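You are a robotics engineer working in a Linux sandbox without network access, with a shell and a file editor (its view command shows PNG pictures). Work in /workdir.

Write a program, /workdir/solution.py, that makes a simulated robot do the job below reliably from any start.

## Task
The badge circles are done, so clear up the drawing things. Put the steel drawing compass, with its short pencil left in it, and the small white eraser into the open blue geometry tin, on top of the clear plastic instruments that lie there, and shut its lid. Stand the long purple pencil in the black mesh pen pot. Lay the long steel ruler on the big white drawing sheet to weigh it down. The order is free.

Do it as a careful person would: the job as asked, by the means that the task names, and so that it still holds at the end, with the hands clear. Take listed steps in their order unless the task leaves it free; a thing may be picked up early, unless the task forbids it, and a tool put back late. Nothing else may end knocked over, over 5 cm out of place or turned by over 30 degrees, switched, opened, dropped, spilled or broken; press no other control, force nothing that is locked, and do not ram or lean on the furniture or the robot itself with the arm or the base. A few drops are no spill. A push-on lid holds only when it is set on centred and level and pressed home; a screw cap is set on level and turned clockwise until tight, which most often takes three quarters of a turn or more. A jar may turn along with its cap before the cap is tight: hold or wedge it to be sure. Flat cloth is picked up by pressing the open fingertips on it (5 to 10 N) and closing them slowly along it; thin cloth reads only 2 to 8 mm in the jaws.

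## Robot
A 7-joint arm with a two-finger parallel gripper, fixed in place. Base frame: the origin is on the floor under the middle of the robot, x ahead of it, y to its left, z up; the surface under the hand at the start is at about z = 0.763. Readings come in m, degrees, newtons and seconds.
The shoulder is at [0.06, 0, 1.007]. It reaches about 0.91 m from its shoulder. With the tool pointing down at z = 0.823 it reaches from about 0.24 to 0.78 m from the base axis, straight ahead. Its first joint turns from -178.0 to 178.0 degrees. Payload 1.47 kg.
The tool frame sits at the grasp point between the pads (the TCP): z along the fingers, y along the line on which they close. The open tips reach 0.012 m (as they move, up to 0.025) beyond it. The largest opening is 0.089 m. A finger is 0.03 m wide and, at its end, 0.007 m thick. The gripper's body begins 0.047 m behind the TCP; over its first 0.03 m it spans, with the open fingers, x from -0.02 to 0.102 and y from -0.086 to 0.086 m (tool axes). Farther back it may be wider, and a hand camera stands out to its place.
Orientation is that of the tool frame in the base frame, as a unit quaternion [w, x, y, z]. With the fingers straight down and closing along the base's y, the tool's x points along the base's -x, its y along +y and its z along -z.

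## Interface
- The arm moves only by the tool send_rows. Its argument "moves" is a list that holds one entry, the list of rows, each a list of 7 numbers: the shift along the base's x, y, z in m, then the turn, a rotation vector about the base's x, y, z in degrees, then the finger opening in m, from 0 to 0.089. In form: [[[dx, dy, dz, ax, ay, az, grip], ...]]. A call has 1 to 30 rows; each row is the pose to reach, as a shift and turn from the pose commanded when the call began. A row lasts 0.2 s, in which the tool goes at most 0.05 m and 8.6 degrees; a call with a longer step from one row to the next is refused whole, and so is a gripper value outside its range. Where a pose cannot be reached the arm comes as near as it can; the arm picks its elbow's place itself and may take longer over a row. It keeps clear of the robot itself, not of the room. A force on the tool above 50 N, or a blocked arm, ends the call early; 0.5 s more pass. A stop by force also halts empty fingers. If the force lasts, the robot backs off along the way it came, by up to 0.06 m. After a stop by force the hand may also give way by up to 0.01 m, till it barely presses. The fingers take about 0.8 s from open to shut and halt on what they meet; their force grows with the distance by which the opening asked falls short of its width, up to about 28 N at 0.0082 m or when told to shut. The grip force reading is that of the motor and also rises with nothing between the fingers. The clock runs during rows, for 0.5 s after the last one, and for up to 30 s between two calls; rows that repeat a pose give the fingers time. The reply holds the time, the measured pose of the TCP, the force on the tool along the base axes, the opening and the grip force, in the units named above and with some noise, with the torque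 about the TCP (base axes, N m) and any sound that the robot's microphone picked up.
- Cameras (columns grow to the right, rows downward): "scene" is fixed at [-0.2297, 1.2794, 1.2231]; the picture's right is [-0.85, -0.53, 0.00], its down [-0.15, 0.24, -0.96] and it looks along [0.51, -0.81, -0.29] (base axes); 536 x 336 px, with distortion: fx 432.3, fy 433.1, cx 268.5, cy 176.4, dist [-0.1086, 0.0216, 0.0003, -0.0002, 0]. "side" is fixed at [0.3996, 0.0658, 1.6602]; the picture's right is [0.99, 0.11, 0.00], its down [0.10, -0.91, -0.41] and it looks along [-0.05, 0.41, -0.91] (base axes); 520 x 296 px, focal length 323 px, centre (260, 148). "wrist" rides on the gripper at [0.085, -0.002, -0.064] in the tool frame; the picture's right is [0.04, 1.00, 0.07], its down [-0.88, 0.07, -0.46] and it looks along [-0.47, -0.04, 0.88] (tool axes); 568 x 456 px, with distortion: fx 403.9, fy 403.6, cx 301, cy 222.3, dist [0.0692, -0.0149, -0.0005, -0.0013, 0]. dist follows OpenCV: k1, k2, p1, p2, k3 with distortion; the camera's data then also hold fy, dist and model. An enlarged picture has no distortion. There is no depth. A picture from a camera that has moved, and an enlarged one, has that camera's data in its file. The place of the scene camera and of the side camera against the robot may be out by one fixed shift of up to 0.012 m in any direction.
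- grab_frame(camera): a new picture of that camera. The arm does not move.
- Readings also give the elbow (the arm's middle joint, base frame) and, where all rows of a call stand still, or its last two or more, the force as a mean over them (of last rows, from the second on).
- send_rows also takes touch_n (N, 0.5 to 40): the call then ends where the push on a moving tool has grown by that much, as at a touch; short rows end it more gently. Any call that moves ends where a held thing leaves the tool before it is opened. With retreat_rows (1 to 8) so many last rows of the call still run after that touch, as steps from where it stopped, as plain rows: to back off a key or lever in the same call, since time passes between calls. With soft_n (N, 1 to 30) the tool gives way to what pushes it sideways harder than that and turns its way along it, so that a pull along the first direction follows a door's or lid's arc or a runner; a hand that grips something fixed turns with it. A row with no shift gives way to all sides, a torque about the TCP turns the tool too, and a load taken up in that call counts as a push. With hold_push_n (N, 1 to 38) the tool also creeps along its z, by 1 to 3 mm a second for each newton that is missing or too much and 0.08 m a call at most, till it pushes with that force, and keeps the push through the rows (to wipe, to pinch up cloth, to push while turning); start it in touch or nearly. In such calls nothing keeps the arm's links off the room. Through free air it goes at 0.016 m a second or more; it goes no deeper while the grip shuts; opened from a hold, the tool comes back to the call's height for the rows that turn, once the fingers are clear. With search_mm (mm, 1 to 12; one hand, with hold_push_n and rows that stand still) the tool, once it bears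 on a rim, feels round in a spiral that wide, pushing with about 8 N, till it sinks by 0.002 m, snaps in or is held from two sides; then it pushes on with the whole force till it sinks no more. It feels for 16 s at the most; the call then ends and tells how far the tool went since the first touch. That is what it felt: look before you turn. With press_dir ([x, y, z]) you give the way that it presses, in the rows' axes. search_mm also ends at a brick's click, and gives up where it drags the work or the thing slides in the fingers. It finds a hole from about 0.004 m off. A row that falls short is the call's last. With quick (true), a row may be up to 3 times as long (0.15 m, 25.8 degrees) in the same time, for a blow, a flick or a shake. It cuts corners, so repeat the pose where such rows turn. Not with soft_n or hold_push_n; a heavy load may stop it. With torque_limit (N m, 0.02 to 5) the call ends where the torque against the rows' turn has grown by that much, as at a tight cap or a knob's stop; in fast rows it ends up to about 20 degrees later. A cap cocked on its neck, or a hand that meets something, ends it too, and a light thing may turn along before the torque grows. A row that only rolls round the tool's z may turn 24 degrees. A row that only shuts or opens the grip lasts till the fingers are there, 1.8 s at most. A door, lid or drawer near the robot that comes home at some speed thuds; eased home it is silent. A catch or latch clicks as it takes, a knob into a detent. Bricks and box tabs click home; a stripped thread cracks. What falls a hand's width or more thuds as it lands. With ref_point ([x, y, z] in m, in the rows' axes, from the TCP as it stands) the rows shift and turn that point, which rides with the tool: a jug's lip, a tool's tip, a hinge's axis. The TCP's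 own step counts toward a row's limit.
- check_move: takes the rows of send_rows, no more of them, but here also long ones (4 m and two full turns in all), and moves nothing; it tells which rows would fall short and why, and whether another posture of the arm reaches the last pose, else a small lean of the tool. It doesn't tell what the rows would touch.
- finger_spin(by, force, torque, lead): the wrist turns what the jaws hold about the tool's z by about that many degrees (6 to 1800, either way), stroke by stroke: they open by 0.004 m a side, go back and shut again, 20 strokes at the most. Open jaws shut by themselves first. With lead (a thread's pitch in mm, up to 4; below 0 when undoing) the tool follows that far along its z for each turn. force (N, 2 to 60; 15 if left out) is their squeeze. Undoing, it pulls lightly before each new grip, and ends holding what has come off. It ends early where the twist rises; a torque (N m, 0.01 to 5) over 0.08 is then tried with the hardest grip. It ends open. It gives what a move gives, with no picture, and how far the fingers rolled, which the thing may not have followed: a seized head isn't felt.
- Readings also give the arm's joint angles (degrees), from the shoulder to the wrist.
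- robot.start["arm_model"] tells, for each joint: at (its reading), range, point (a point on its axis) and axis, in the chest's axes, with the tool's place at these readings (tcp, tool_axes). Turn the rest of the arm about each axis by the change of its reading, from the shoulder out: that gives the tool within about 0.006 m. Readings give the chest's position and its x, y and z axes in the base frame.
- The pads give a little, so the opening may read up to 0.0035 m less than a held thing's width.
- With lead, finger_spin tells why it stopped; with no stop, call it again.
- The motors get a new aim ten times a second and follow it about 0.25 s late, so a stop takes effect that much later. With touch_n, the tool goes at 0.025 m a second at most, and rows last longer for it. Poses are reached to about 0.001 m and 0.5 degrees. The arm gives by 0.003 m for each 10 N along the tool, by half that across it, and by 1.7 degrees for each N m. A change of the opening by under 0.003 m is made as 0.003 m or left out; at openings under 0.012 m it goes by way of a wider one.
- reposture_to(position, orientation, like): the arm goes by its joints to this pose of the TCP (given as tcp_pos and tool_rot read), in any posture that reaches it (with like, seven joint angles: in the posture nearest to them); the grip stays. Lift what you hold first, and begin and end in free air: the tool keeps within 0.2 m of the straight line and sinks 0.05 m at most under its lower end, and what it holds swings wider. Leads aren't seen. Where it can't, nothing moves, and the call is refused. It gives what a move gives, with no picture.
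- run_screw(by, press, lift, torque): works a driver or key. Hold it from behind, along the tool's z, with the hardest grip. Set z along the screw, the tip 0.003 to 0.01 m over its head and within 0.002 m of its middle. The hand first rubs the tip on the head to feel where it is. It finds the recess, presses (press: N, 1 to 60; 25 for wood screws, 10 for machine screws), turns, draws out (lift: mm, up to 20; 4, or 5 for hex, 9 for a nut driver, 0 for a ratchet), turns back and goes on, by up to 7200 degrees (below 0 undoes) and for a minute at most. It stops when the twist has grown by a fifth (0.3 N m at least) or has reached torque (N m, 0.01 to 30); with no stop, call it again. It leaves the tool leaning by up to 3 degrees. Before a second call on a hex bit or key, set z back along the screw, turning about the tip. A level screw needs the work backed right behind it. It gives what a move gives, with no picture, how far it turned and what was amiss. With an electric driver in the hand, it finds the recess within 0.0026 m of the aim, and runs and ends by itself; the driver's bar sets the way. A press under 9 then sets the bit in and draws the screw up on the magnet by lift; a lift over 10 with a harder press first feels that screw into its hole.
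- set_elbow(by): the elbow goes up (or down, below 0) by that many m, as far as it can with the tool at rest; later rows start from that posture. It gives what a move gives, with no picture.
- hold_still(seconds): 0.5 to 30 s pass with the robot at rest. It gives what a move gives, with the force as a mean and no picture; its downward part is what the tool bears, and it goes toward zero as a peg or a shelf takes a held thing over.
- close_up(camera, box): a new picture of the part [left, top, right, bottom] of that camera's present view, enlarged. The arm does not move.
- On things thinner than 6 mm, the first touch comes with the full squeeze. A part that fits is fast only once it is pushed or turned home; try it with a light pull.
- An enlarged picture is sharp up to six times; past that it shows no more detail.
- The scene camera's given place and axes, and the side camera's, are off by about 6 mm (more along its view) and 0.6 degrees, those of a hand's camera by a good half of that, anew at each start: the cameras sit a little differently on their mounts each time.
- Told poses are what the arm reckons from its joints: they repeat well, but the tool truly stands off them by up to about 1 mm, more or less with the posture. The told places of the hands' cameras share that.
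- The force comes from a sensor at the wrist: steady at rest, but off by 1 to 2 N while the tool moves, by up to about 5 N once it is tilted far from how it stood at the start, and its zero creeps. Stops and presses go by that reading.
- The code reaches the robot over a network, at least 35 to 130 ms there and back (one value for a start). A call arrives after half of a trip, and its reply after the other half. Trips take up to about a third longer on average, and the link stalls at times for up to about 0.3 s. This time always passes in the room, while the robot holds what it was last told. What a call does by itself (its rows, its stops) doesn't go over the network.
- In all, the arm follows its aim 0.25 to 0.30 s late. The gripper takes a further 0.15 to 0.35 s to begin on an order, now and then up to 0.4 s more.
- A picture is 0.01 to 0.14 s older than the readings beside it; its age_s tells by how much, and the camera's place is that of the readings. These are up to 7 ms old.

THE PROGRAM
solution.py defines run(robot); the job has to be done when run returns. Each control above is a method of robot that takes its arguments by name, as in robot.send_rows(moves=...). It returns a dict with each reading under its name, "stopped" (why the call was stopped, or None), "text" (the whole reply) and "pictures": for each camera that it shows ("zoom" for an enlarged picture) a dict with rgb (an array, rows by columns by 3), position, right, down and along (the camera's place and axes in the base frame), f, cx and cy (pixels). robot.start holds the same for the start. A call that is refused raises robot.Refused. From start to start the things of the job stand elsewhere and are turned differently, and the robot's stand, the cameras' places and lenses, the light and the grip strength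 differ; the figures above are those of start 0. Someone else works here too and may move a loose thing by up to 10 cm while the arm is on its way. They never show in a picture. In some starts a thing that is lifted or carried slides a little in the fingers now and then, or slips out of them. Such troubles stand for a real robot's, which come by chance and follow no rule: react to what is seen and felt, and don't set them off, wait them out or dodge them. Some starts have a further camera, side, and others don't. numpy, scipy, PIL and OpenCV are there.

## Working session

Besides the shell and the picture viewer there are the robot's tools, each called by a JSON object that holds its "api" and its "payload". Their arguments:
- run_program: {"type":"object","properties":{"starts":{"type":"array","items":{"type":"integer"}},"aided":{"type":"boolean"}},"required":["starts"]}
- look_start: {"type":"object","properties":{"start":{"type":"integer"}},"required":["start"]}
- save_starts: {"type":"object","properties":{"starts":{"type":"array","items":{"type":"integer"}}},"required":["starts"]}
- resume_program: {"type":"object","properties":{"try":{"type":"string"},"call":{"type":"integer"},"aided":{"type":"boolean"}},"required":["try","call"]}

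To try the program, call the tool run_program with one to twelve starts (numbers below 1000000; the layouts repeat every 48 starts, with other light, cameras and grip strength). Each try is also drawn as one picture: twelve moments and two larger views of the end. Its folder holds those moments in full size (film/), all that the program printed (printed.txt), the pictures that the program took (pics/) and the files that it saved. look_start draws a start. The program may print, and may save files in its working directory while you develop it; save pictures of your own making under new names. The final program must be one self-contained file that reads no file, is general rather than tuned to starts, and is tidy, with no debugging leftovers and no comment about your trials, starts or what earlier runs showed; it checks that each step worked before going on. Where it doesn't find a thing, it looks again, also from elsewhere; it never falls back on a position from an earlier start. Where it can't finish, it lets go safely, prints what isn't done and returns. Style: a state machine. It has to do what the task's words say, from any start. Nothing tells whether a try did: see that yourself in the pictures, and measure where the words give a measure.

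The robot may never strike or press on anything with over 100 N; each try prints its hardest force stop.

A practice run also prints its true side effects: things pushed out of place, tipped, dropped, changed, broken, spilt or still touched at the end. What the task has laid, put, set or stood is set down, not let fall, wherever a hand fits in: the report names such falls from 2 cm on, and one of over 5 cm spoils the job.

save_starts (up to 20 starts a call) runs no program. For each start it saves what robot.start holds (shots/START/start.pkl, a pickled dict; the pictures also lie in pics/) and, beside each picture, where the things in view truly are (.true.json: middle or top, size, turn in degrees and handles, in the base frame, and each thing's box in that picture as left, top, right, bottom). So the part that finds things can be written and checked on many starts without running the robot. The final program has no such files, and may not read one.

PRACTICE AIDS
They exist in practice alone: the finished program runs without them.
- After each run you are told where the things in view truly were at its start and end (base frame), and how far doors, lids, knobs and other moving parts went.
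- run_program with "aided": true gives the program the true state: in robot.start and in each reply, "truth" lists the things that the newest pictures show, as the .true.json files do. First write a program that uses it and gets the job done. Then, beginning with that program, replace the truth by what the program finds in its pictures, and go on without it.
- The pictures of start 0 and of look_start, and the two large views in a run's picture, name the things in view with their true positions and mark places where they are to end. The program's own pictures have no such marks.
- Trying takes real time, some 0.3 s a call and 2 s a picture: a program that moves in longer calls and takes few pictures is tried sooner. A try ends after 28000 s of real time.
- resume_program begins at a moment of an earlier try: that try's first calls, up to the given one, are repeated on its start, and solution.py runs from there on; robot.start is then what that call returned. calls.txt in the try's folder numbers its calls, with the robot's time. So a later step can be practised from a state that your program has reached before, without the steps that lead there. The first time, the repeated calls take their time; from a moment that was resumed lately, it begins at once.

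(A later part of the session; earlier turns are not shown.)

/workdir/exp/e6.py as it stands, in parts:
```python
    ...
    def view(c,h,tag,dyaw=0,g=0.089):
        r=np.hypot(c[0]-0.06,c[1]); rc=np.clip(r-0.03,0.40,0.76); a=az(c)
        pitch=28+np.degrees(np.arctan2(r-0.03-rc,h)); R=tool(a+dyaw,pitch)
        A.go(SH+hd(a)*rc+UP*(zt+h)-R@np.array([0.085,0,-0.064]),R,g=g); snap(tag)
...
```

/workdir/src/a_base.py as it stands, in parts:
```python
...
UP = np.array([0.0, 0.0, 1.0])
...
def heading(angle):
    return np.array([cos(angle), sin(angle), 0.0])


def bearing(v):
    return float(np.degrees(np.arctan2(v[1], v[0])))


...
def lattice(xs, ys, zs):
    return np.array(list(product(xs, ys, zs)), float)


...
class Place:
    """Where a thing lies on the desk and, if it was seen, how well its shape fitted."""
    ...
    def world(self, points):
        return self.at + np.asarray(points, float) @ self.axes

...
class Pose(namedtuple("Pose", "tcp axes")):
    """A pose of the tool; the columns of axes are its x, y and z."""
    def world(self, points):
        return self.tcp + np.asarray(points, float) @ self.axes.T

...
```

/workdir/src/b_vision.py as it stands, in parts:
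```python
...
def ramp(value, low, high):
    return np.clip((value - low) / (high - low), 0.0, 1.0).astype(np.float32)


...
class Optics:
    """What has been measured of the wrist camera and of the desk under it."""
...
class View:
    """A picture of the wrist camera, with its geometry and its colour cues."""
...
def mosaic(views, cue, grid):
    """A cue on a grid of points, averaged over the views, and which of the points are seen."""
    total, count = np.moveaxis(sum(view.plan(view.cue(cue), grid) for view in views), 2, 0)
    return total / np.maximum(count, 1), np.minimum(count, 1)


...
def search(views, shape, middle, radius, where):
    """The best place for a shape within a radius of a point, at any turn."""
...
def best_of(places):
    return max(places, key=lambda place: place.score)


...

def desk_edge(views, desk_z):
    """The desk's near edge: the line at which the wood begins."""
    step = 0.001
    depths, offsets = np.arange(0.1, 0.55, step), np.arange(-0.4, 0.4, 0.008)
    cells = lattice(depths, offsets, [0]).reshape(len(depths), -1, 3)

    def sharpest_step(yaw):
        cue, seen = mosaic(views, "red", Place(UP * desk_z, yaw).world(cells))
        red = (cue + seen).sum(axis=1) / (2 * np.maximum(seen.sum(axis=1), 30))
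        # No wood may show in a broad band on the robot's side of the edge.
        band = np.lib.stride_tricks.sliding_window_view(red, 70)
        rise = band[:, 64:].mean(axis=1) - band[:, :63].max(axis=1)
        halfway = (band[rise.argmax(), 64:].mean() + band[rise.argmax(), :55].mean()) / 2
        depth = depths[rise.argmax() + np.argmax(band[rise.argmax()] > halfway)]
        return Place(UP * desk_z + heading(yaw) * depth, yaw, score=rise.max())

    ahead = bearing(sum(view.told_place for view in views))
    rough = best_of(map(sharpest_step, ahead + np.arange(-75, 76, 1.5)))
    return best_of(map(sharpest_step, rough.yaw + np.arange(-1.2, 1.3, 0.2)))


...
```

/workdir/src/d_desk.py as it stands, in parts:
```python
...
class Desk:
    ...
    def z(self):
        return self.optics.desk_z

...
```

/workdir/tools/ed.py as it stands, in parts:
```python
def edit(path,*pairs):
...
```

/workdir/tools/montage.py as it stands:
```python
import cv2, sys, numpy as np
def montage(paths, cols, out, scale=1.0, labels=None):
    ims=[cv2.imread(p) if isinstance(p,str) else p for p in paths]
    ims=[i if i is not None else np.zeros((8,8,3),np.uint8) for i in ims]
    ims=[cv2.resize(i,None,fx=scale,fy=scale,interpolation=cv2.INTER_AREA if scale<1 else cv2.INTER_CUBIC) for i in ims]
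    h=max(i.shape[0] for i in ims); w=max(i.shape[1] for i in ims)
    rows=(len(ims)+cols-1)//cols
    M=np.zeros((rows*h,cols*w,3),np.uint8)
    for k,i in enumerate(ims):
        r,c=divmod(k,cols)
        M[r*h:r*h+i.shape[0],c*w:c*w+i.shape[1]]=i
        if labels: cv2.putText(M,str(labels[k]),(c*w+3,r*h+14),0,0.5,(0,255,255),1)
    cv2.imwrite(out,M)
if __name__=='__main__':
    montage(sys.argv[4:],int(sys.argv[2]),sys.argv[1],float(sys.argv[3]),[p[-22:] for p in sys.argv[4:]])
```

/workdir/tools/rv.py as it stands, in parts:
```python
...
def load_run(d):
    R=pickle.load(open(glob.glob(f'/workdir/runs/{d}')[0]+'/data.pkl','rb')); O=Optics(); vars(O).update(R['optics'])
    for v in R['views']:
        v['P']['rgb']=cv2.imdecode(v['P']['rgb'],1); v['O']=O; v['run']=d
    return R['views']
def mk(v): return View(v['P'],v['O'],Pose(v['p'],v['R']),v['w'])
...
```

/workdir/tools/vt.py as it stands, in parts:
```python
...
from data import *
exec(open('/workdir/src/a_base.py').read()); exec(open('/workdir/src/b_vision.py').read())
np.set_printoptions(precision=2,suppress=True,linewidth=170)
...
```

```bash
cd /workdir && cat tools/edge2.py tools/rv.py; cat dev/debug.py; cat build.sh; ls runs | tail -60
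```

```text
import sys; sys.path.insert(0,'/workdir/tools')
from rv import *
V=[v for v in load_run(sys.argv[1])[:8] if v['tag']=='survey']; ov=[mk(v) for v in V[-6:-2]]; O=V[0]['O']
e=desk_edge(ov,O.desk_z); print(e.at@e.along,e.yaw,e.score); ims=[]
for W in ov:
    im=np.ascontiguousarray(W.rgb[...,::-1]); P=W.project(e.world(lattice([0],np.arange(-.4,.4,.02),[0])))
    for p in P: cv2.circle(im,tuple(int(x) for x in p),2,(0,255,0),-1)
    ims.append(im)
ims+=[cueim(W,'red') for W in ov]
montage(ims,4,'/workdir/tmp/m.png',0.65)
"""views of a dev run"""
import pickle,glob,sys,os
sys.path.insert(0,'/workdir/tools')
from montage import montage
for f in sorted(glob.glob('/workdir/src/[a-e]_*.py')): exec(open(f).read())
np.set_printoptions(precision=3,suppress=True,linewidth=190)
def load_run(d):
    R=pickle.load(open(glob.glob(f'/workdir/runs/{d}')[0]+'/data.pkl','rb')); O=Optics(); vars(O).update(R['optics'])
    for v in R['views']:
        v['P']['rgb']=cv2.imdecode(v['P']['rgb'],1); v['O']=O; v['run']=d
    return R['views']
def mk(v): return View(v['P'],v['O'],Pose(v['p'],v['R']),v['w'])
def runs(pat): return [os.path.basename(os.path.dirname(f)) for f in sorted(glob.glob(f'/workdir/runs/{pat}/data.pkl'))]
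def tr(v,k):
    T=v['truth']; z=v['O'].desk_z
    if k=='compass': c,y=T['compass head']['centre'],T['drawing compass']['yaw']+71.5
    elif k=='sheet': c=np.array(T['drawing sheet']['own_corners']); c,y=c.mean(0),bearing(c[1]-c[0])
    else:
        t=T[{'tin':'geometry tin inside_top','eraser':'eraser','pencil':'long pencil','ruler':'steel ruler','pot':'pen pot_top'}[k]]; c,y=t.get('centre',t.get('top')),t['yaw']
    return Place(at_height(c,z),y,THINGS[k].shapes[0])
def bgr(v): return np.ascontiguousarray(v['P']['rgb'][...,::-1])
def cueim(V,c): return cv2.cvtColor((V.cue(c)[...,0]*127+128).astype(np.uint8),cv2.COLOR_GRAY2BGR)
if __name__=='__main__':
    V=load_run(sys.argv[1])
    if len(sys.argv)==2: print([(v['n'],v['tag'],v['sub']) for v in V])
    else:
        ims=[];lab=[]
        for a in sys.argv[2:]:
            n,*c=a.split(':'); v=min(V,key=lambda v:abs(v['n']-int(n))); ims.append(cueim(mk(v),c[0]) if c else bgr(v)); lab.append(f"{v['n']} {v['tag']} {v['sub']}")
        montage(ims,min(3,len(ims)),'/workdir/tmp/m.png',0.85 if len(ims)>2 else 1,lab)


# ===== development harness (not part of the solution) =====
import pickle as _pk, time as _tm, functools as _ft
np.set_printoptions(precision=4, suppress=True, linewidth=200)
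_LOG=open('log.txt','w'); _D=[]; _TR={}; _ST={'state':'', 'n':0, 't':0}
def _log(*a): print(f"[{_ST['n']} {_ST['t']:.0f}s]",*a,file=_LOG,flush=True)
class _Robot:
    def __init__(s,r): s._r=r; s.start=r.start; s.Refused=r.Refused; s._note(r.start)
    def _note(s,o):
        for t in o.get('truth',[]) or []:
            k=t['name']+('_top' if 'top' in t else ''); old=_TR.get(k); _TR[k]=t
            if old and 'centre' in t and k in('drawing compass','eraser','long pencil','steel ruler','pen pot','geometry tin','drawing sheet'):
                d=np.subtract(t['centre'],old['centre']); job=_ST.get('job')
                if np.linalg.norm(d)>0.006 and not (job and job.chore in k and (job.held or _ST['state'] in('slide_ruler',))): _log('MOVED',k,d,'now',t['centre'],'tcp',o.get('tcp_pos'),'last seen at call',old['_n'])
            t['_n']=_ST['n']
    def __getattr__(s,k):
        f=getattr(s._r,k)
        def g(**kw):
            _ST['n']+=1
            job=_ST.get('job'); key=job and job.held and 'drop '+job.chore; drop=k=='send_rows' and key in _F and _ST['state'] in('lay_in_tin','lay_ruler','stand_pencil')
            if drop:
                _F.remove(key); rows=kw['moves'][0]; rows=rows[:max(1,int(len(rows)*_RNG.uniform(*{'pencil':(0,0.15),'ruler':(0.4,0.8)}.get(job.chore,(0,1)))))]
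                f(moves=[rows]); f(moves=[[[0]*6+[0.05]]]); kw=dict(moves=[[[0]*7]]); _ST['n']+=2; _log('PRINT FAULT',key)
            o=f(**kw)
            if drop: o['stopped']='stopped: the held thing left the tool'
            s._note(o); _ST['t']=o.get('t',_ST['t'])
            if k=='check_move' and 'would fall short' in o: _log('   unreachable',o['text'][:150])
            if 'tcp_pos' in o: _log('   .',k,len(kw.get('moves',[[]])[0]),kw.get('touch_n',''),o['tcp_pos'],'w',o['grip_width'],'f',o['force'],o['wrist_torque'] if _inhand(o) else '',_inhand(o),'q',[round(q) for q in o['joint angles']],(o.get('stopped') or '')[:70],[l for l in o['text'].split('\n') if 'heard' in l] or '')
            return o
        return g
def _inhand(o):
    job=_ST.get('job')
    if not (job and job.held): return ''
    R=Rotation.from_quat(np.roll(o['tool_rot'],-1)).as_matrix()
    t=_TR.get({'compass':'drawing compass','eraser':'eraser','pencil':'long pencil','ruler':'steel ruler'}[job.chore])
    return 'in hand '+str(np.round((np.array(t['centre'])-o['tcp_pos'])@R*1000))+('' if t['_n']==_ST['n'] else 'OLD')
def _truth(k):
    T=_TR
    try:
        if k=='compass': return np.array(T['compass head']['centre']),T['drawing compass']['yaw']+71.5
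        if k=='sheet': c=np.array(T['drawing sheet']['own_corners']); return c.mean(0),bearing(c[1]-c[0])
        t=T[{'tin':'geometry tin inside_top','eraser':'eraser','pencil':'long pencil','ruler':'steel ruler','pot':'pen pot_top'}[k]]
        return np.array(t.get('centre',t.get('top'))),t['yaw']
    except KeyError: return np.zeros(3),0
def _err(k,p):
    c,y=_truth(k); per=(p.shape.period if p.shape else 0) or 1e-9
    return f"{k} at {p.at[:2]} yaw {p.yaw:.0f} err {distance(p.at,c)*1000:.1f}mm {(p.yaw-y+per/2)%per-per/2:.0f}d score {p.score:.2f} seen {p.seen:.2f}"
def _wrap(cls,name,after=None,before=None):
    f=getattr(cls,name)
    @_ft.wraps(f)
    def g(self,*a,**k):
        if before: before(self,*a)
        r=f(self,*a,**k)
        if after: after(self,r,*a)
        return r
    setattr(cls,name,g)
def _snap(arm,P):
    _D.append(dict(tag=_ST['state'],sub=_ST.get('sub'),n=_ST['n'],P=dict(P,rgb=cv2.imencode('.png',P['rgb'])[1]),p=arm.pose.tcp,R=arm.pose.axes,w=arm.opening,truth=dict(_TR),known={k:(p.at,p.yaw) for k,p in _ST['job'].desk.places.items()}))
_wrap(Arm,'picture',_snap)
_wrap(Desk,'seek',lambda s,r,k,*a:_log(' seek',_ST['state'],_err(k,r)))
_wrap(Desk,'spot_in_overview',lambda s,r,k,*a:_log(' overview',_err(k,r)))
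_wrap(Desk,'locate',None,lambda s,k,*a:_ST.update(sub='locate '+k))
_wrap(Desk,'note',lambda s,r,k,*a:k=='tin' and _log(' lid',s.lid,_TR.get('geometry tin lid',{}).get('now')))
_wrap(Desk,'survey',lambda s,r:_log(' survey z',round(s.z,4),_TR.get('drawing sheet',{}).get('top_z'),s.optics.shift*1000,np.degrees(s.optics.twist),s.optics.white,'edge',s.edge.at@s.edge.along,s.edge.yaw))
_loc=Desk.locate
def _locate(s,k):
    p=_loc(s,k); key='move '+k; st=_ST['state']; job=_ST['job']
    if key in _F and k in('compass','eraser','pencil') or (key in _F and k=='ruler' and _RNG.random()<0.5) or ('move lid' in _F and st=='shut_lid'):
        _F.remove('move lid' if k=='tin' else key); p=_shift(s,k)
    if k=='ruler' and 'along ruler' in _F:
        _F.remove('along ruler'); d=_RNG.choice([-1,1])*_RNG.uniform(0.03,0.08); _log('PRINT FAULT along',d); p=s.places[k]=Place(p.world([d,0,0]),p.yaw,p.shape,p.score)
    return p
_mis=lengthwise_misfit
def lengthwise_misfit(v,r,e):
    m=_mis(v,r,e); a=_ST['job'].arm.pose.axes; _log(' misfit',round(m*1000),'known off',round(distance(r.at,_truth('ruler')[0])*1000),'tilt',round(np.degrees(np.arccos(min(1,-a[2,2])))),'yaw to ruler',round((bearing(a[:,0])-r.yaw)%180)); return m
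def _shift(s,k):
    p=s.places[k]; d=heading(_RNG.uniform(0,360))*_RNG.uniform(0.02,0.09); _log('PRINT FAULT move',k,d)
    s.places[k]=Place(p.at+d,p.yaw+_RNG.uniform(-15,15),p.shape,p.score); return s.places[k]
Desk.locate=_locate
def _held(j,r,*a):
    k={'ruler':'sheet','pencil':'pot'}.get(j.chore,'tin')
    if 'move '+k in _F and (j.chore!='compass' or _RNG.random()<0.5): _F.remove('move '+k); _shift(j.desk,k)
_wrap(Job,'hold',_held)
_chk=Job.check_hold
def _check(j):
    if 'aside '+j.chore in _F: _F.remove('aside '+j.chore); raise Setback('FAULT aside')
    _chk(j)
Job.check_hold=_check
_conf=Desk.confirm
def _confirm(s,k,*a):
    _ST['sub']='confirm '+k
    try: return _conf(s,k,*a)
    finally: _ST['sub']=None; _log(' confirm',_err(k,fit([s.view],s.places[k])),'known off',round(distance(s.places[k].at,_truth(k)[0])*1000))
Desk.confirm=_confirm
for _n in [n for n in vars(Job) if n not in('__init__','run') and callable(getattr(Job,n)) and getattr(Job,n).__code__.co_argcount==1 and n not in ('forget_load','check_hold','hold')]:
    _wrap(Job,_n,None,lambda s,_n=_n:(_ST.update(state=_n,sub=None),_log('STATE',_n,s.chore)))
_F=[]
_size=Job.size_up_ruler
def _push(j):
    if 'push ruler' not in _F or ('push late' in _F and not _ST.get('slid')): _ST['slid']=1; return _size(j)
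    _F.remove('push ruler'); desk,arm=j.desk,j.arm; r=desk.locate('ruler'); desk.sweep(0.45,(47,15,-17,-49)); desk.look_at(r.at,0.42)
    room=Room(desk.overview,desk.edge,r); spine=r.world(lattice(np.linspace(-.155,.155,41),[0],[0])); opts=[]
    for i in range(400):
        d=heading(_RNG.uniform(0,360))*_RNG.uniform(0.05,0.10)
        gaps=[room.around(spine+d*s).min()-0.013 for s in np.linspace(0.3,1,12)]
        if min(gaps)<0.001 or desk.edge.local(r.at+d)[0]<0.03: continue
        for off,yaw in product((0,0.09,-0.09,0.13,-0.13),outward_first(r.yaw+np.arange(0,360,45),r.at)[:6]):
            p=pose_with((0,0,tip_reach(0)),r.world([off,0,0]),tool(yaw)); P=[p.shifted(d*s) for s in (0,.5,1)]
            if desk.is_clear(P,0) and min(desk.edge.local(q.tcp)[0] for q in P)>0.02: opts.append((gaps[-1]+0.2*distance(r.at+d,desk.places['pot'].at),i,P,d)); break
        if len(opts)>=8: break
    for _,_,P,d in sorted(opts):
        if arm.reaches(*P):
            _log('PRINT FAULT push',d); arm.set_grip(0); desk.travel(P[0].raised(HOVER)); j.touch_down(P[0],0.007,3); arm.rise(-0.005); arm.move(arm.pose.shifted(d),step=0.0075); arm.rise(0.04); break
    return j.choose
Job.size_up_ruler=_push
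def run(robot):
    global _RNG
    _RNG=np.random.default_rng(int(abs(np.sum(robot.start['pictures'].get('wrist',{}).get('position',1)))*1e5))
    for group in FAULTS: _F.append(str(_RNG.choice(group.split('|'))))
    t0=_tm.time(); job=_ST['job']=Job(_Robot(robot))
    import builtins
    globals()['print']=lambda *a,**k:(builtins.print(*a,**k) if k else (builtins.print(f"[{_ST['n']} {_ST['state']}]",*[str(x)[:130] for x in a]),_log('PRINT',*a)))
    job.done|=set(SKIP)
    try: job.run()
    finally:
        _pk.dump(dict(views=_D,optics=vars(job.desk.optics)),open('data.pkl','wb')); _log('END',job.done,dict(job.rounds),'real',round(_tm.time()-t0),'cpu',round(_tm.process_time()))
#!/bin/bash
# ./build.sh [dev ["'chore', ..."]]
cd /workdir
cat src/[a-e]_*.py > solution.py
if [ "$1" = dev ]; then echo "SKIP=[$2]; FAULTS=[$3]" >> solution.py; cat dev/debug.py >> solution.py; fi
python3 -c "import solution"
035_start162
035_start163
035_start164
035_start165
035_start166
035_start167
036_start168
036_start169
036_start170
036_start171
036_start172
036_start173
036_start174
036_start175
036_start176
036_start177
036_start178
036_start179
040_start159
040_start162
040_start167
040_start169
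040_start170
040_start171
040_start192
040_start193
040_start194
040_start195
040_start196
040_start197
041_start198
041_start199
041_start200
041_start201
041_start202
041_start203
041_start204
041_start205
041_start206
041_start207
041_start208
041_start209
042_start198
042_start199
042_start210
042_start211
042_start212
042_start213
043_start210
043_start211
043_start214
043_start215
043_start216
043_start217
043_start218
043_start219
043_start220
043_start221
043_start222
043_start223
```

```bash
cd /workdir && cat > /tmp/t.py <<'E'
import sys; sys.path.insert(0,'/workdir/tools')
from rv import *
V=load_run('043_start218')
T=V[6]['truth']
for k,v in T.items(): print(k,{a:b for a,b in v.items() if a not in('box',)})
E
python3 /tmp/t.py | cut -c1-330; grep -h 'survey z' runs/0[34]*/log.txt | awk '{print $(NF-1), $NF}' | cut -c1-60 | awk '{printf "%.3f/%.1f ", $1,$2}'
```

```text
drawing compass {'name': 'drawing compass', 'centre': [0.597, 0.419, 0.756], 'size': [0.046, 0.066, 0.01], 'yaw': -27.0, 'tilt': 5, 'foot_top_z': [0.747, 0.764], '_n': 24}
geometry tin inside_top {'name': 'geometry tin inside', 'top': [0.479, 0.159, 0.752], 'size': [0.182, 0.08], 'yaw': 143.0, '_n': 24}
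eraser {'name': 'eraser', 'centre': [0.745, 0.262, 0.756], 'size': [0.04, 0.02, 0.012], 'yaw': 95.0, 'tilt': 0, 'foot_top_z': [0.75, 0.762], '_n': 24}
geometry tin lid {'name': 'geometry tin lid', 'centre': [0.446, 0.115, 0.819], 'handles': [[0.441, 0.109, 0.865]], 'moves': 'turns', 'axis': [0.8, -0.61, 0.0], 'pivot': [0.452, 0.122, 0.772], 'now': 100.0, 'shut_open': [0.0, 115.0], '_n': 24}
long pencil {'name': 'long pencil', 'centre': [0.365, 0.339, 0.754], 'size': [0.165, 0.008, 0.007], 'yaw': 11.0, 'tilt': 0, 'foot_top_z': [0.75, 0.757], '_n': 24}
pen pot_top {'name': 'pen pot', 'top': [0.128, 0.577, 0.754], 'size': [0.055, 0.055], 'yaw': -49.0, '_n': 24}
steel ruler {'name': 'steel ruler', 'centre': [0.158, 0.373, 0.751], 'size': [0.318, 0.026, 0.001], 'yaw': 139.0, 'tilt': 0, 'foot_top_z': [0.75, 0.751], '_n': 24}
drawing sheet {'name': 'drawing sheet', 'centre': [0.438, 0.617, 0.75], 'corners': [[0.416, 0.797, 0.75], [0.261, 0.656, 0.75], [0.461, 0.436, 0.75], [0.616, 0.578, 0.75]], 'top_z': 0.75, 'own_corners': [[0.261, 0.656, 0.75], [0.461, 0.436, 0.75], [0.616, 0.578, 0.75], [0.416, 0.797, 0.75]], 'lies_open': 1.0, '_n': 24}
pen pot {'name': 'pen pot', 'centre': [0.128, 0.577, 0.799], 'size': [0.08, 0.08, 0.098], 'yaw': -49.0, 'tilt': 0, 'foot_top_z': [0.75, 0.848], '_n': 11}
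paper offcut {'name': 'paper offcut', 'centre': [0.208, 0.787, 0.75], 'corners': [[0.248, 0.785, 0.75], [0.178, 0.812, 0.75], [0.169, 0.789, 0.75], [0.239, 0.762, 0.75]], 'top_z': 0.75, 'own_corners': [[0.169, 0.789, 0.75], [0.239, 0.762, 0.75], [0.248, 0.785, 0.75], [0.178, 0.812, 0.75]], 'lies_open': 1.0, '_n': 0}
protractor {'name': 'protractor', 'centre': [0.51, 0.135, 0.753], 'size': [0.1, 0.056, 0.001], 'yaw': 145.0, 'tilt': 0, 'foot_top_z': [0.752, 0.754], '_n': 24}
large paper disc {'name': 'large paper disc', 'centre': [0.908, 0.211, 0.75], 'corners': [[0.922, 0.249, 0.75], [0.871, 0.225, 0.75], [0.893, 0.173, 0.75], [0.945, 0.196, 0.75]], 'top_z': 0.75, 'own_corners': [[0.868, 0.205, 0.75], [0.914, 0.172, 0.75], [0.947, 0.217, 0.75], [0.902, 0.251, 0.75]], 'lies_open': 1.0, '_n': 24}
geometry tin {'name': 'geometry tin', 'centre': [0.479, 0.159, 0.761], 'size': [0.19, 0.088, 0.022], 'yaw': 143.0, 'tilt': 0, 'foot_top_z': [0.75, 0.772], '_n': 24}
right table drawer {'name': 'right table drawer', 'centre': [0.743, 0.038, 0.655], 'handles': [[0.596, -0.103, 0.672]], 'moves': 'slides', 'axis': [-0.72, -0.69, 0.0], 'now': 0.0, 'shut_open': [0.0, 0.3], '_n': 24}
medium paper disc {'name': 'medium paper disc', 'centre': [0.87, 0.07, 0.75], 'corners': [[0.899, 0.072, 0.75], [0.86, 0.099, 0.75], [0.84, 0.068, 0.75], [0.872, 0.04, 0.75]], 'top_z': 0.75, 'own_corners': [[0.841, 0.061, 0.75], [0.879, 0.042, 0.75], [0.898, 0.08, 0.75], [0.86, 0.099, 0.75]], 'lies_open': 1.0, '_n': 24}
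set square {'name': 'set square', 'centre': [0.437, 0.191, 0.753], 'size': [0.075, 0.075, 0.001], 'yaw': 143.0, 'tilt': 0, 'foot_top_z': [0.752, 0.754], '_n': 24}
small paper disc {'name': 'small paper disc', 'centre': [0.916, 0.015, 0.75], 'corners': [[0.936, 0.021, 0.75], [0.91, 0.034, 0.75], [0.896, 0.017, 0.75], [0.922, -0.005, 0.75]], 'top_z': 0.75, 'own_corners': [[0.901, 0.003, 0.75], [0.928, 0.0, 0.75], [0.931, 0.027, 0.75], [0.903, 0.03, 0.75]], 'lies_open': 1.0, '_n': 24}
0.350/48.0 0.368/42.8 0.356/44.0 0.301/51.2 0.323/52.1 0.308/41.0 0.354/48.2 0.382/48.6 0.382/47.7 0.313/49.3 0.378/39.5 0.336/51.5 0.359/44.9 0.337/46.1 0.313/50.8 0.391/50.7 0.331/46.2 0.380/40.1 0.334/49.3 0.330/51.2 0.380/40.0 0.358/44.4 0.319/42.1 0.345/47.9 0.359/44.9 0.312/43.5 0.345/49.6 0.361/40.3 0.381/43.5 0.346/51.7 0.398/48.7 0.396/39.9 0.384/43.9 0.343/42.3 0.304/45.2 0.372/50.5 0.399/39.6 0.352/47.9 0.368/42.6 0.355/43.8 0.300/6.2 0.323/52.2 0.309/41.1 0.353/48.2 0.382/48.7 0.381/47.8 0.314/49.1 0.378/39.8 0.336/51.4 0.380/43.5 0.396/40.0 0.399/39.6 0.367/42.8 0.355/43.8 0.300/6.0 0.359/45.1 0.338/46.0 0.312/50.9 0.392/50.7 0.331/46.0 0.382/40.0 0.334/49.3 0.331/51.1 0.381/39.8 0.359/44.3 0.319/42.3 0.346/47.8 0.313/43.3 0.344/49.5 0.360/40.5 0.380/43.3 0.346/51.7 0.397/48.7 0.334/49.3 0.331/51.1 0.396/39.8 0.382/44.2 0.343/42.4 0.303/45.0 0.396/40.0 0.382/44.2 0.371/50.6 0.399/39.4 0.350/47.9 0.368/42.8 0.399/48.9 0.301/51.1 0.323/52.0 0.308/41.2 0.353/48.0 0.383/48.5 
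```

```bash
cd /workdir && python3 tools/edge2.py 043_start218
```

```text
0.3990000000000002 48.89050484295545 0.17928669
```

View /workdir/tmp/m.png

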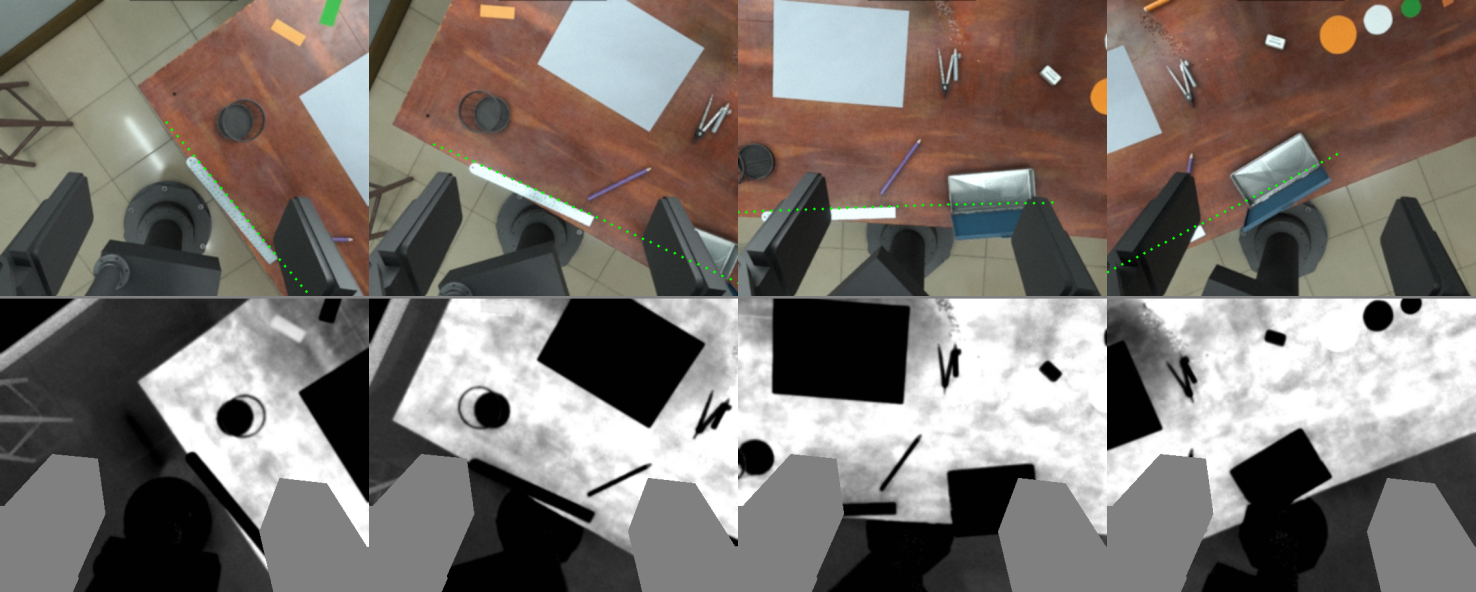

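```bash
cd /workdir && cat > tools/edge3.py <<'E'
import sys,time; sys.path.insert(0,'/workdir/tools')
from rv import *
from scipy.ndimage import uniform_filter1d
def desk_edge2(views, desk_z):
    depths, offsets = np.arange(0.1, 0.55, 0.001), np.arange(-0.5, 0.5, 0.008)
    cells = lattice(depths, offsets, [0]).reshape(len(depths), -1, 3)

    def sharpest_step(yaw):
        cue, seen = mosaic(views, "red", Place(UP * desk_z, yaw).world(cells))
        red = (cue + seen) / 2
        # Wood on the robot's side of a line counts double against it.
        within, before = red[8:], maximum_filter1d(red, 61, axis=0, origin=30)[:-8]
        scores = ((within - before) * seen[8:] * seen[:-8] - before).mean(axis=1)
        profile = red[scores.argmax():][:9].mean(axis=1)
        depth = depths[scores.argmax() + np.argmax(profile > (profile[0] + profile[-1]) / 2)]
        return Place(UP * desk_z + heading(yaw) * depth, yaw, score=scores.max())

    ahead = bearing(sum(view.told_place for view in views))
    rough = best_of(map(sharpest_step, ahead + np.arange(-75, 76, 1.5)))
    return best_of(map(sharpest_step, rough.yaw + np.arange(-1.2, 1.3, 0.2)))
if __name__=='__main__':
  for d in sum((runs(p) for p in sys.argv[1:]),[]):
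    A=load_run(d); V=[v for v in A[:8] if v['tag']=='survey']
    if len(V)<8: continue
    ov=[mk(v) for v in V[-6:-2]]; O=V[0]['O']; T=A[-1]['truth']
    dr=T.get('right table drawer'); 
    e=desk_edge(ov,O.desk_z); t=time.time(); f=desk_edge2(ov,O.desk_z); t=time.time()-t
    O0=Optics(); first=[View(v['P'],O0,Pose(v['p'],v['R']),v['w']) for v in V[:2]]
    e0=desk_edge(first,O0.desk_z); f0=desk_edge2(first,O0.desk_z)
    s=lambda e:f"{e.at@e.along:.3f}/{e.yaw:5.1f} {e.score:5.2f}"
    print(d,int(d.split('start')[1])%48,'old',s(e),'new',s(f),'| first old',s(e0),'new',s(f0),'| true',dr and (round(bearing(-np.array(dr['axis'])),1),[v['now'] for k,v in T.items() if 'drawer' in k and 'now' in v]),f'{t:.1f}s',flush=True)
E
python3 tools/edge3.py '043*' '040*'
```

```text
043_start210 18 old 0.396/ 40.0  0.51 new 0.397/ 40.0  0.68 | first old 0.398/ 40.3  0.55 new 0.399/ 40.1  0.73 | true None 1.4s
043_start211 19 old 0.382/ 44.2  0.42 new 0.383/ 44.2  0.53 | first old 0.384/ 44.0  0.50 new 0.385/ 44.0  0.61 | true (44.2, [0.0, 0.0]) 1.4s
043_start214 22 old 0.371/ 50.6  0.46 new 0.373/ 50.6  0.60 | first old 0.373/ 50.6  0.48 new 0.373/ 50.6  0.49 | true None 1.5s
043_start215 23 old 0.399/ 39.4  0.46 new 0.400/ 39.4  0.63 | first old 0.399/ 39.3  0.44 new 0.400/ 39.5  0.35 | true (39.7, [0.0, 0.0]) 1.5s
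043_start216 24 old 0.350/ 47.9  0.48 new 0.351/ 47.9  0.68 | first old 0.345/ 47.9  0.40 new 0.346/ 47.9  0.30 | true (47.8, [0.0, 0.0]) 1.5s
043_start217 25 old 0.368/ 42.8  0.41 new 0.369/ 42.8  0.54 | first old 0.363/ 42.8  0.45 new 0.364/ 42.8  0.61 | true None 1.5s
043_start218 26 old 0.399/ 48.9  0.18 new 0.357/ 44.0  0.18 | first old 0.399/ 50.2  0.22 new 0.357/ 44.2  0.10 | true (43.8, [0.0, 0.0]) 1.4s
043_start219 27 old 0.301/ 51.1  0.52 new 0.302/ 51.1  0.62 | first old 0.301/ 51.2  0.55 new 0.302/ 51.2  0.53 | true None 1.5s
043_start220 28 old 0.323/ 52.0  0.45 new 0.324/ 52.0  0.51 | first old 0.323/ 51.9  0.50 new 0.324/ 51.9  0.57 | true None 1.5s
043_start221 29 old 0.308/ 41.2  0.48 new 0.310/ 41.2  0.63 | first old 0.311/ 41.2  0.54 new 0.312/ 41.2  0.47 | true (41.3, [0.0, 0.0]) 1.4s
043_start222 30 old 0.353/ 48.0  0.40 new 0.354/ 48.0  0.44 | first old 0.356/ 48.3  0.45 new 0.356/ 48.3  0.61 | true None 1.5s
043_start223 31 old 0.383/ 48.5  0.39 new 0.384/ 48.5  0.53 | first old 0.385/ 48.4  0.41 new 0.386/ 48.6  0.22 | true None 1.5s
040_start159 15 old 0.380/ 43.5  0.51 new 0.381/ 43.5  0.68 | first old 0.382/ 43.2  0.48 new 0.382/ 43.4  0.32 | true (43.4, [0.0, 0.0]) 1.6s
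040_start162 18 old 0.396/ 40.0  0.44 new 0.397/ 40.0  0.44 | first old 0.388/ 39.7  0.42 new 0.389/ 39.7  0.12 | true None 1.5s
040_start167 23 old 0.399/ 39.6  0.48 new 0.400/ 39.6  0.68 | first old 0.399/ 39.6  0.47 new 0.400/ 39.6  0.32 | true (39.7, [0.0, 0.0]) 1.5s
040_start169 25 old 0.367/ 42.8  0.48 new 0.368/ 42.8  0.49 | first old 0.375/ 42.8  0.46 new 0.375/ 42.8  0.29 | true None 1.4s
040_start170 26 old 0.355/ 43.8  0.31 new 0.356/ 43.8  0.42 | first old 0.353/ 43.6  0.34 new 0.354/ 43.6  0.44 | true None 1.4s
040_start171 27 old 0.300/  6.0  0.40 new 0.301/  6.0  0.30 | first old 0.301/  6.1  0.45 new 0.302/  6.1  0.27 | true (6.3, [0.0, 0.0]) 1.5s
040_start192 0 old 0.359/ 44.9  0.50 new 0.360/ 44.9  0.71 | first old 0.355/ 44.9  0.45 new 0.356/ 44.9  0.55 | true None 1.4s
040_start193 1 old 0.338/ 46.0  0.41 new 0.339/ 46.0  0.50 | first old 0.337/ 46.2  0.43 new 0.338/ 46.2  0.48 | true (46.2, [0.0, 0.0]) 1.5s
040_start194 2 old 0.312/ 50.9  0.36 new 0.313/ 50.9  0.31 | first old 0.310/ 50.7  0.32 new 0.311/ 50.7  0.19 | true (51.1, [0.0, 0.0]) 1.5s
040_start195 3 old 0.392/ 50.7  0.46 new 0.393/ 50.7  0.56 | first old 0.392/ 50.5  0.45 new 0.393/ 50.5  0.63 | true (50.7, [0.0, 0.0]) 1.5s
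040_start196 4 old 0.331/ 46.0  0.51 new 0.332/ 46.2  0.66 | first old 0.329/ 46.6  0.49 new 0.330/ 46.6  0.23 | true None 1.5s
040_start197 5 old 0.382/ 40.0  0.42 new 0.383/ 40.0  0.49 | first old 0.379/ 40.2  0.46 new 0.379/ 40.4  0.23 | true (39.7, [0.0, 0.0]) 1.5s
```

```bash
cd /workdir && cat > tools/edge4.py <<'E'
import sys,time; sys.path.insert(0,'/workdir/tools')
from rv import *
def table(views, desk_z):
    depths, offsets = np.arange(0.1, 0.55, 0.001), np.arange(-0.6, 0.6, 0.012)
    cells = lattice(depths, offsets, [0]).reshape(len(depths), -1, 3)
    ahead = bearing(sum(view.told_place for view in views)); yaws=ahead + np.arange(-75, 76, 1.0); S=[]
    for yaw in yaws:
        cue, seen = mosaic(views, "red", Place(UP * desk_z, yaw).world(cells))
        red = (cue + seen) / 2
        before = maximum_filter1d(red, 61, axis=0, origin=30)[:-8]
        st=(red[8:] - before) * seen[8:] * seen[:-8]
        S.append([st.mean(1),(st-ramp(before,0.5,0.9)).mean(1),(np.maximum(st,0)-0.5*ramp(before,0.5,0.9)).mean(1)])
    S=np.array(S); out=[]
    for k in range(3):
        s=S[:,k]; i,j=np.unravel_index(s.argmax(),s.shape); t=s.copy(); t[max(i-2,0):i+3,max(j-12,0):j+13]=-9
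        out.append(f"{depths[j]+.004:.3f}/{yaws[i]:4.0f} {s.max():.2f} {t.max():5.2f}")
    return ' ; '.join(out)
for d in sum((runs(p) for p in sys.argv[1:]),[]):
    A=load_run(d); V=[v for v in A[:8] if v['tag']=='survey']
    if len(V)<8: continue
    ov=[mk(v) for v in V[-6:-2]]; O=V[0]['O']
    O0=Optics(); first=[View(v['P'],O0,Pose(v['p'],v['R']),v['w']) for v in V[:2]]
    print(d[4:],table(ov,O.desk_z),'|',table(first,O0.desk_z),flush=True)
E
python3 tools/edge4.py '043*' '040*'
```

```text
start210 0.396/  40 0.68  0.17 ; 0.396/  40 0.68  0.17 ; 0.396/  40 0.68  0.18 | 0.399/  40 0.64  0.23 ; 0.399/  40 0.64  0.23 ; 0.399/  40 0.64  0.23
start211 0.382/  45 0.53  0.14 ; 0.382/  45 0.53  0.13 ; 0.382/  45 0.53  0.16 | 0.384/  44 0.63  0.17 ; 0.384/  44 0.63  0.15 ; 0.384/  44 0.63  0.15
start214 0.372/  51 0.66  0.15 ; 0.372/  51 0.66  0.15 ; 0.372/  51 0.66  0.17 | 0.373/  51 0.64  0.16 ; 0.373/  51 0.64  0.13 ; 0.373/  51 0.64  0.15
start215 0.399/  39 0.64  0.16 ; 0.399/  39 0.64  0.16 ; 0.399/  39 0.64  0.17 | 0.400/  39 0.43  0.14 ; 0.400/  39 0.43  0.12 ; 0.400/  39 0.44  0.13
start216 0.351/  48 0.60  0.20 ; 0.351/  48 0.60  0.20 ; 0.351/  48 0.60  0.21 | 0.345/  48 0.35  0.16 ; 0.345/  48 0.35  0.15 ; 0.345/  48 0.35  0.16
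start217 0.368/  43 0.55  0.13 ; 0.368/  43 0.55  0.13 ; 0.368/  43 0.55  0.15 | 0.363/  43 0.56  0.18 ; 0.363/  43 0.56  0.13 ; 0.363/  43 0.56  0.13
start218 0.357/  44 0.31  0.11 ; 0.357/  44 0.31  0.06 ; 0.357/  44 0.34  0.10 | 0.356/  44 0.14  0.12 ; 0.356/  44 0.14  0.08 ; 0.356/  44 0.16  0.09
start219 0.302/  52 0.54  0.14 ; 0.302/  52 0.54  0.14 ; 0.302/  52 0.54  0.16 | 0.301/  51 0.48  0.19 ; 0.301/  51 0.48  0.16 ; 0.301/  51 0.48  0.16
start220 0.323/  52 0.56  0.14 ; 0.323/  52 0.56  0.14 ; 0.323/  52 0.56  0.16 | 0.324/  52 0.56  0.17 ; 0.324/  52 0.56  0.15 ; 0.324/  52 0.56  0.16
start221 0.309/  42 0.60  0.18 ; 0.309/  42 0.60  0.18 ; 0.309/  42 0.60  0.20 | 0.312/  41 0.49  0.18 ; 0.312/  41 0.49  0.16 ; 0.312/  41 0.49  0.17
start222 0.354/  48 0.48  0.14 ; 0.354/  48 0.48  0.13 ; 0.354/  48 0.48  0.14 | 0.356/  48 0.60  0.16 ; 0.356/  48 0.60  0.14 ; 0.356/  48 0.60  0.15
start223 0.384/  49 0.59  0.15 ; 0.384/  49 0.59  0.14 ; 0.384/  49 0.59  0.16 | 0.385/  48 0.36  0.14 ; 0.385/  48 0.36  0.14 ; 0.385/  48 0.36  0.15
start159 0.381/  44 0.60  0.15 ; 0.380/  44 0.59  0.13 ; 0.380/  44 0.59  0.15 | 0.382/  43 0.37  0.16 ; 0.382/  43 0.36  0.12 ; 0.382/  43 0.36  0.13
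start162 0.396/  40 0.66  0.13 ; 0.396/  40 0.66  0.11 ; 0.396/  40 0.66  0.14 | 0.389/  40 0.34  0.13 ; 0.389/  40 0.30  0.07 ; 0.389/  40 0.32  0.09
start167 0.399/  40 0.53  0.15 ; 0.399/  40 0.53  0.15 ; 0.399/  40 0.53  0.16 | 0.398/  39 0.33  0.14 ; 0.398/  39 0.32  0.13 ; 0.398/  39 0.33  0.14
start169 0.368/  43 0.67  0.15 ; 0.368/  43 0.67  0.13 ; 0.368/  43 0.67  0.17 | 0.375/  43 0.44  0.16 ; 0.375/  43 0.44  0.14 ; 0.375/  43 0.44  0.15
start170 0.356/  44 0.46  0.12 ; 0.356/  44 0.46  0.11 ; 0.356/  44 0.46  0.13 | 0.353/  44 0.44  0.15 ; 0.353/  44 0.44  0.14 ; 0.353/  44 0.44  0.14
start171 0.301/   6 0.43  0.09 ; 0.300/   6 0.43  0.06 ; 0.300/   6 0.43  0.10 | 0.301/   6 0.39  0.15 ; 0.301/   6 0.39  0.10 ; 0.301/   6 0.39  0.12
start192 0.359/  45 0.74  0.18 ; 0.359/  45 0.74  0.17 ; 0.359/  45 0.74  0.19 | 0.356/  45 0.50  0.20 ; 0.356/  45 0.50  0.20 ; 0.356/  45 0.50  0.20
start193 0.338/  46 0.48  0.14 ; 0.338/  46 0.48  0.11 ; 0.338/  46 0.48  0.13 | 0.338/  46 0.50  0.16 ; 0.338/  46 0.50  0.15 ; 0.338/  46 0.50  0.16
start194 0.313/  51 0.52  0.13 ; 0.313/  51 0.52  0.10 ; 0.313/  51 0.52  0.13 | 0.313/  51 0.29  0.16 ; 0.313/  51 0.29  0.16 ; 0.313/  51 0.29  0.17
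start195 0.392/  51 0.54  0.16 ; 0.392/  51 0.54  0.15 ; 0.392/  51 0.54  0.17 | 0.393/  51 0.56  0.19 ; 0.393/  51 0.56  0.19 ; 0.393/  51 0.56  0.19
start196 0.332/  46 0.70  0.16 ; 0.332/  46 0.70  0.14 ; 0.332/  46 0.70  0.16 | 0.328/  47 0.31  0.15 ; 0.328/  47 0.31  0.14 ; 0.328/  47 0.31  0.15
start197 0.382/  40 0.56  0.13 ; 0.382/  40 0.56  0.13 ; 0.382/  40 0.56  0.15 | 0.381/  40 0.32  0.18 ; 0.381/  40 0.32  0.14 ; 0.381/  40 0.32  0.16
```

```bash
cd /workdir && cat tools/ed.py && python3 - <<'E'
import sys; sys.path.insert(0,'tools')
from ed import edit
edit('src/b_vision.py',('def desk_edge(views, desk_z):','    ahead = bearing(sum(view.told_place for view in views))',
'''def desk_edge(views, desk_z):
    """The desk's near edge: the line at which the wood begins."""
    depths, offsets = np.arange(0.1, 0.55, 0.001), np.arange(-0.6, 0.6, 0.01)
    cells = lattice(depths, offsets, [0]).reshape(len(depths), -1, 3)

    def sharpest_step(yaw):
        cue, seen = mosaic(views, "red", Place(UP * desk_z, yaw).world(cells))
        red = (cue + seen) / 2
        # Any wood in a broad band on the robot's side of a line counts against it.
        before = maximum_filter1d(red, 61, axis=0, origin=30)[:-8]
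        rise = ((red[8:] - before) * seen[8:] * seen[:-8] - ramp(before, 0.5, 0.9)).mean(axis=1)
        return Place(UP * desk_z + heading(yaw) * depths[rise.argmax() + 4], yaw, score=rise.max())

'''))
E
sed -n '/^def desk_edge/,/^class Room/p' src/b_vision.py
```

```text
def edit(path,*pairs):
    s=open('/workdir/'+path).read()
    for p in pairs:
        if len(p)==2:
            assert s.count(p[0])==1,(s.count(p[0]),p[0]); s=s.replace(*p)
        else:
            assert s.count(p[0])==1,(s.count(p[0]),p[0]); a=s.index(p[0]); b=s.index(p[1],a+1) if p[1] else len(s); s=s[:a]+p[2]+s[b:]
    open('/workdir/'+path,'w').write(s)
def desk_edge(views, desk_z):
    """The desk's near edge: the line at which the wood begins."""
    depths, offsets = np.arange(0.1, 0.55, 0.001), np.arange(-0.6, 0.6, 0.01)
    cells = lattice(depths, offsets, [0]).reshape(len(depths), -1, 3)

    def sharpest_step(yaw):
        cue, seen = mosaic(views, "red", Place(UP * desk_z, yaw).world(cells))
        red = (cue + seen) / 2
        # Any wood in a broad band on the robot's side of a line counts against it.
        before = maximum_filter1d(red, 61, axis=0, origin=30)[:-8]
        rise = ((red[8:] - before) * seen[8:] * seen[:-8] - ramp(before, 0.5, 0.9)).mean(axis=1)
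        return Place(UP * desk_z + heading(yaw) * depths[rise.argmax() + 4], yaw, score=rise.max())

    ahead = bearing(sum(view.told_place for view in views))
    rough = best_of(map(sharpest_step, ahead + np.arange(-75, 76, 1.5)))
    return best_of(map(sharpest_step, rough.yaw + np.arange(-1.2, 1.3, 0.2)))


class Room:
```

```bash
cd /workdir && cat > tools/edge5.py <<'E'
import sys,time,re; sys.path.insert(0,'/workdir/tools')
from rv import *
E=[]
for d in sum((runs(p) for p in sys.argv[1:]),[]):
    A=load_run(d); V=[v for v in A[:8] if v['tag']=='survey']
    if len(V)<6: continue
    m=re.search(r'survey z.*edge (\S+) (\S+)',open(f'/workdir/runs/{d}/log.txt').read())
    if not m: continue
    ov=[mk(v) for v in V[-6:-2]]; O=V[0]['O']
    e=desk_edge(ov,O.desk_z); x=((e.at@e.along-float(m[1]))*1000,e.yaw-float(m[2]),e.score); E.append(x)
    if abs(x[0])>1.5 or abs(x[1])>0.45 or e.score<0.35: print(d,np.round(x,2),m[1][:5],flush=True)
E=np.array(E); print(len(E),np.median(E,axis=0),np.percentile(E,[5,95],axis=0))
E
(python3 tools/edge5.py '02[4-9]*' '030*' > /tmp/a.txt &  python3 tools/edge5.py '03[1-9]*' '04*' > /tmp/b.txt; wait); cat /tmp/a.txt /tmp/b.txt
```

```text
61 [1.    0.    0.638] [[ 0.    -0.2    0.548]
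 [ 1.     0.     0.771]]
036_start171 [ 0.   -0.2   0.32] 0.300
043_start218 [-42.    -5.1    0.32] 0.399
79 [1.    0.    0.651] [[ 0.    -0.2    0.466]
 [ 1.     0.     0.753]]
```

```bash
cd /workdir && ./build.sh dev
```

```text
(no output)
```

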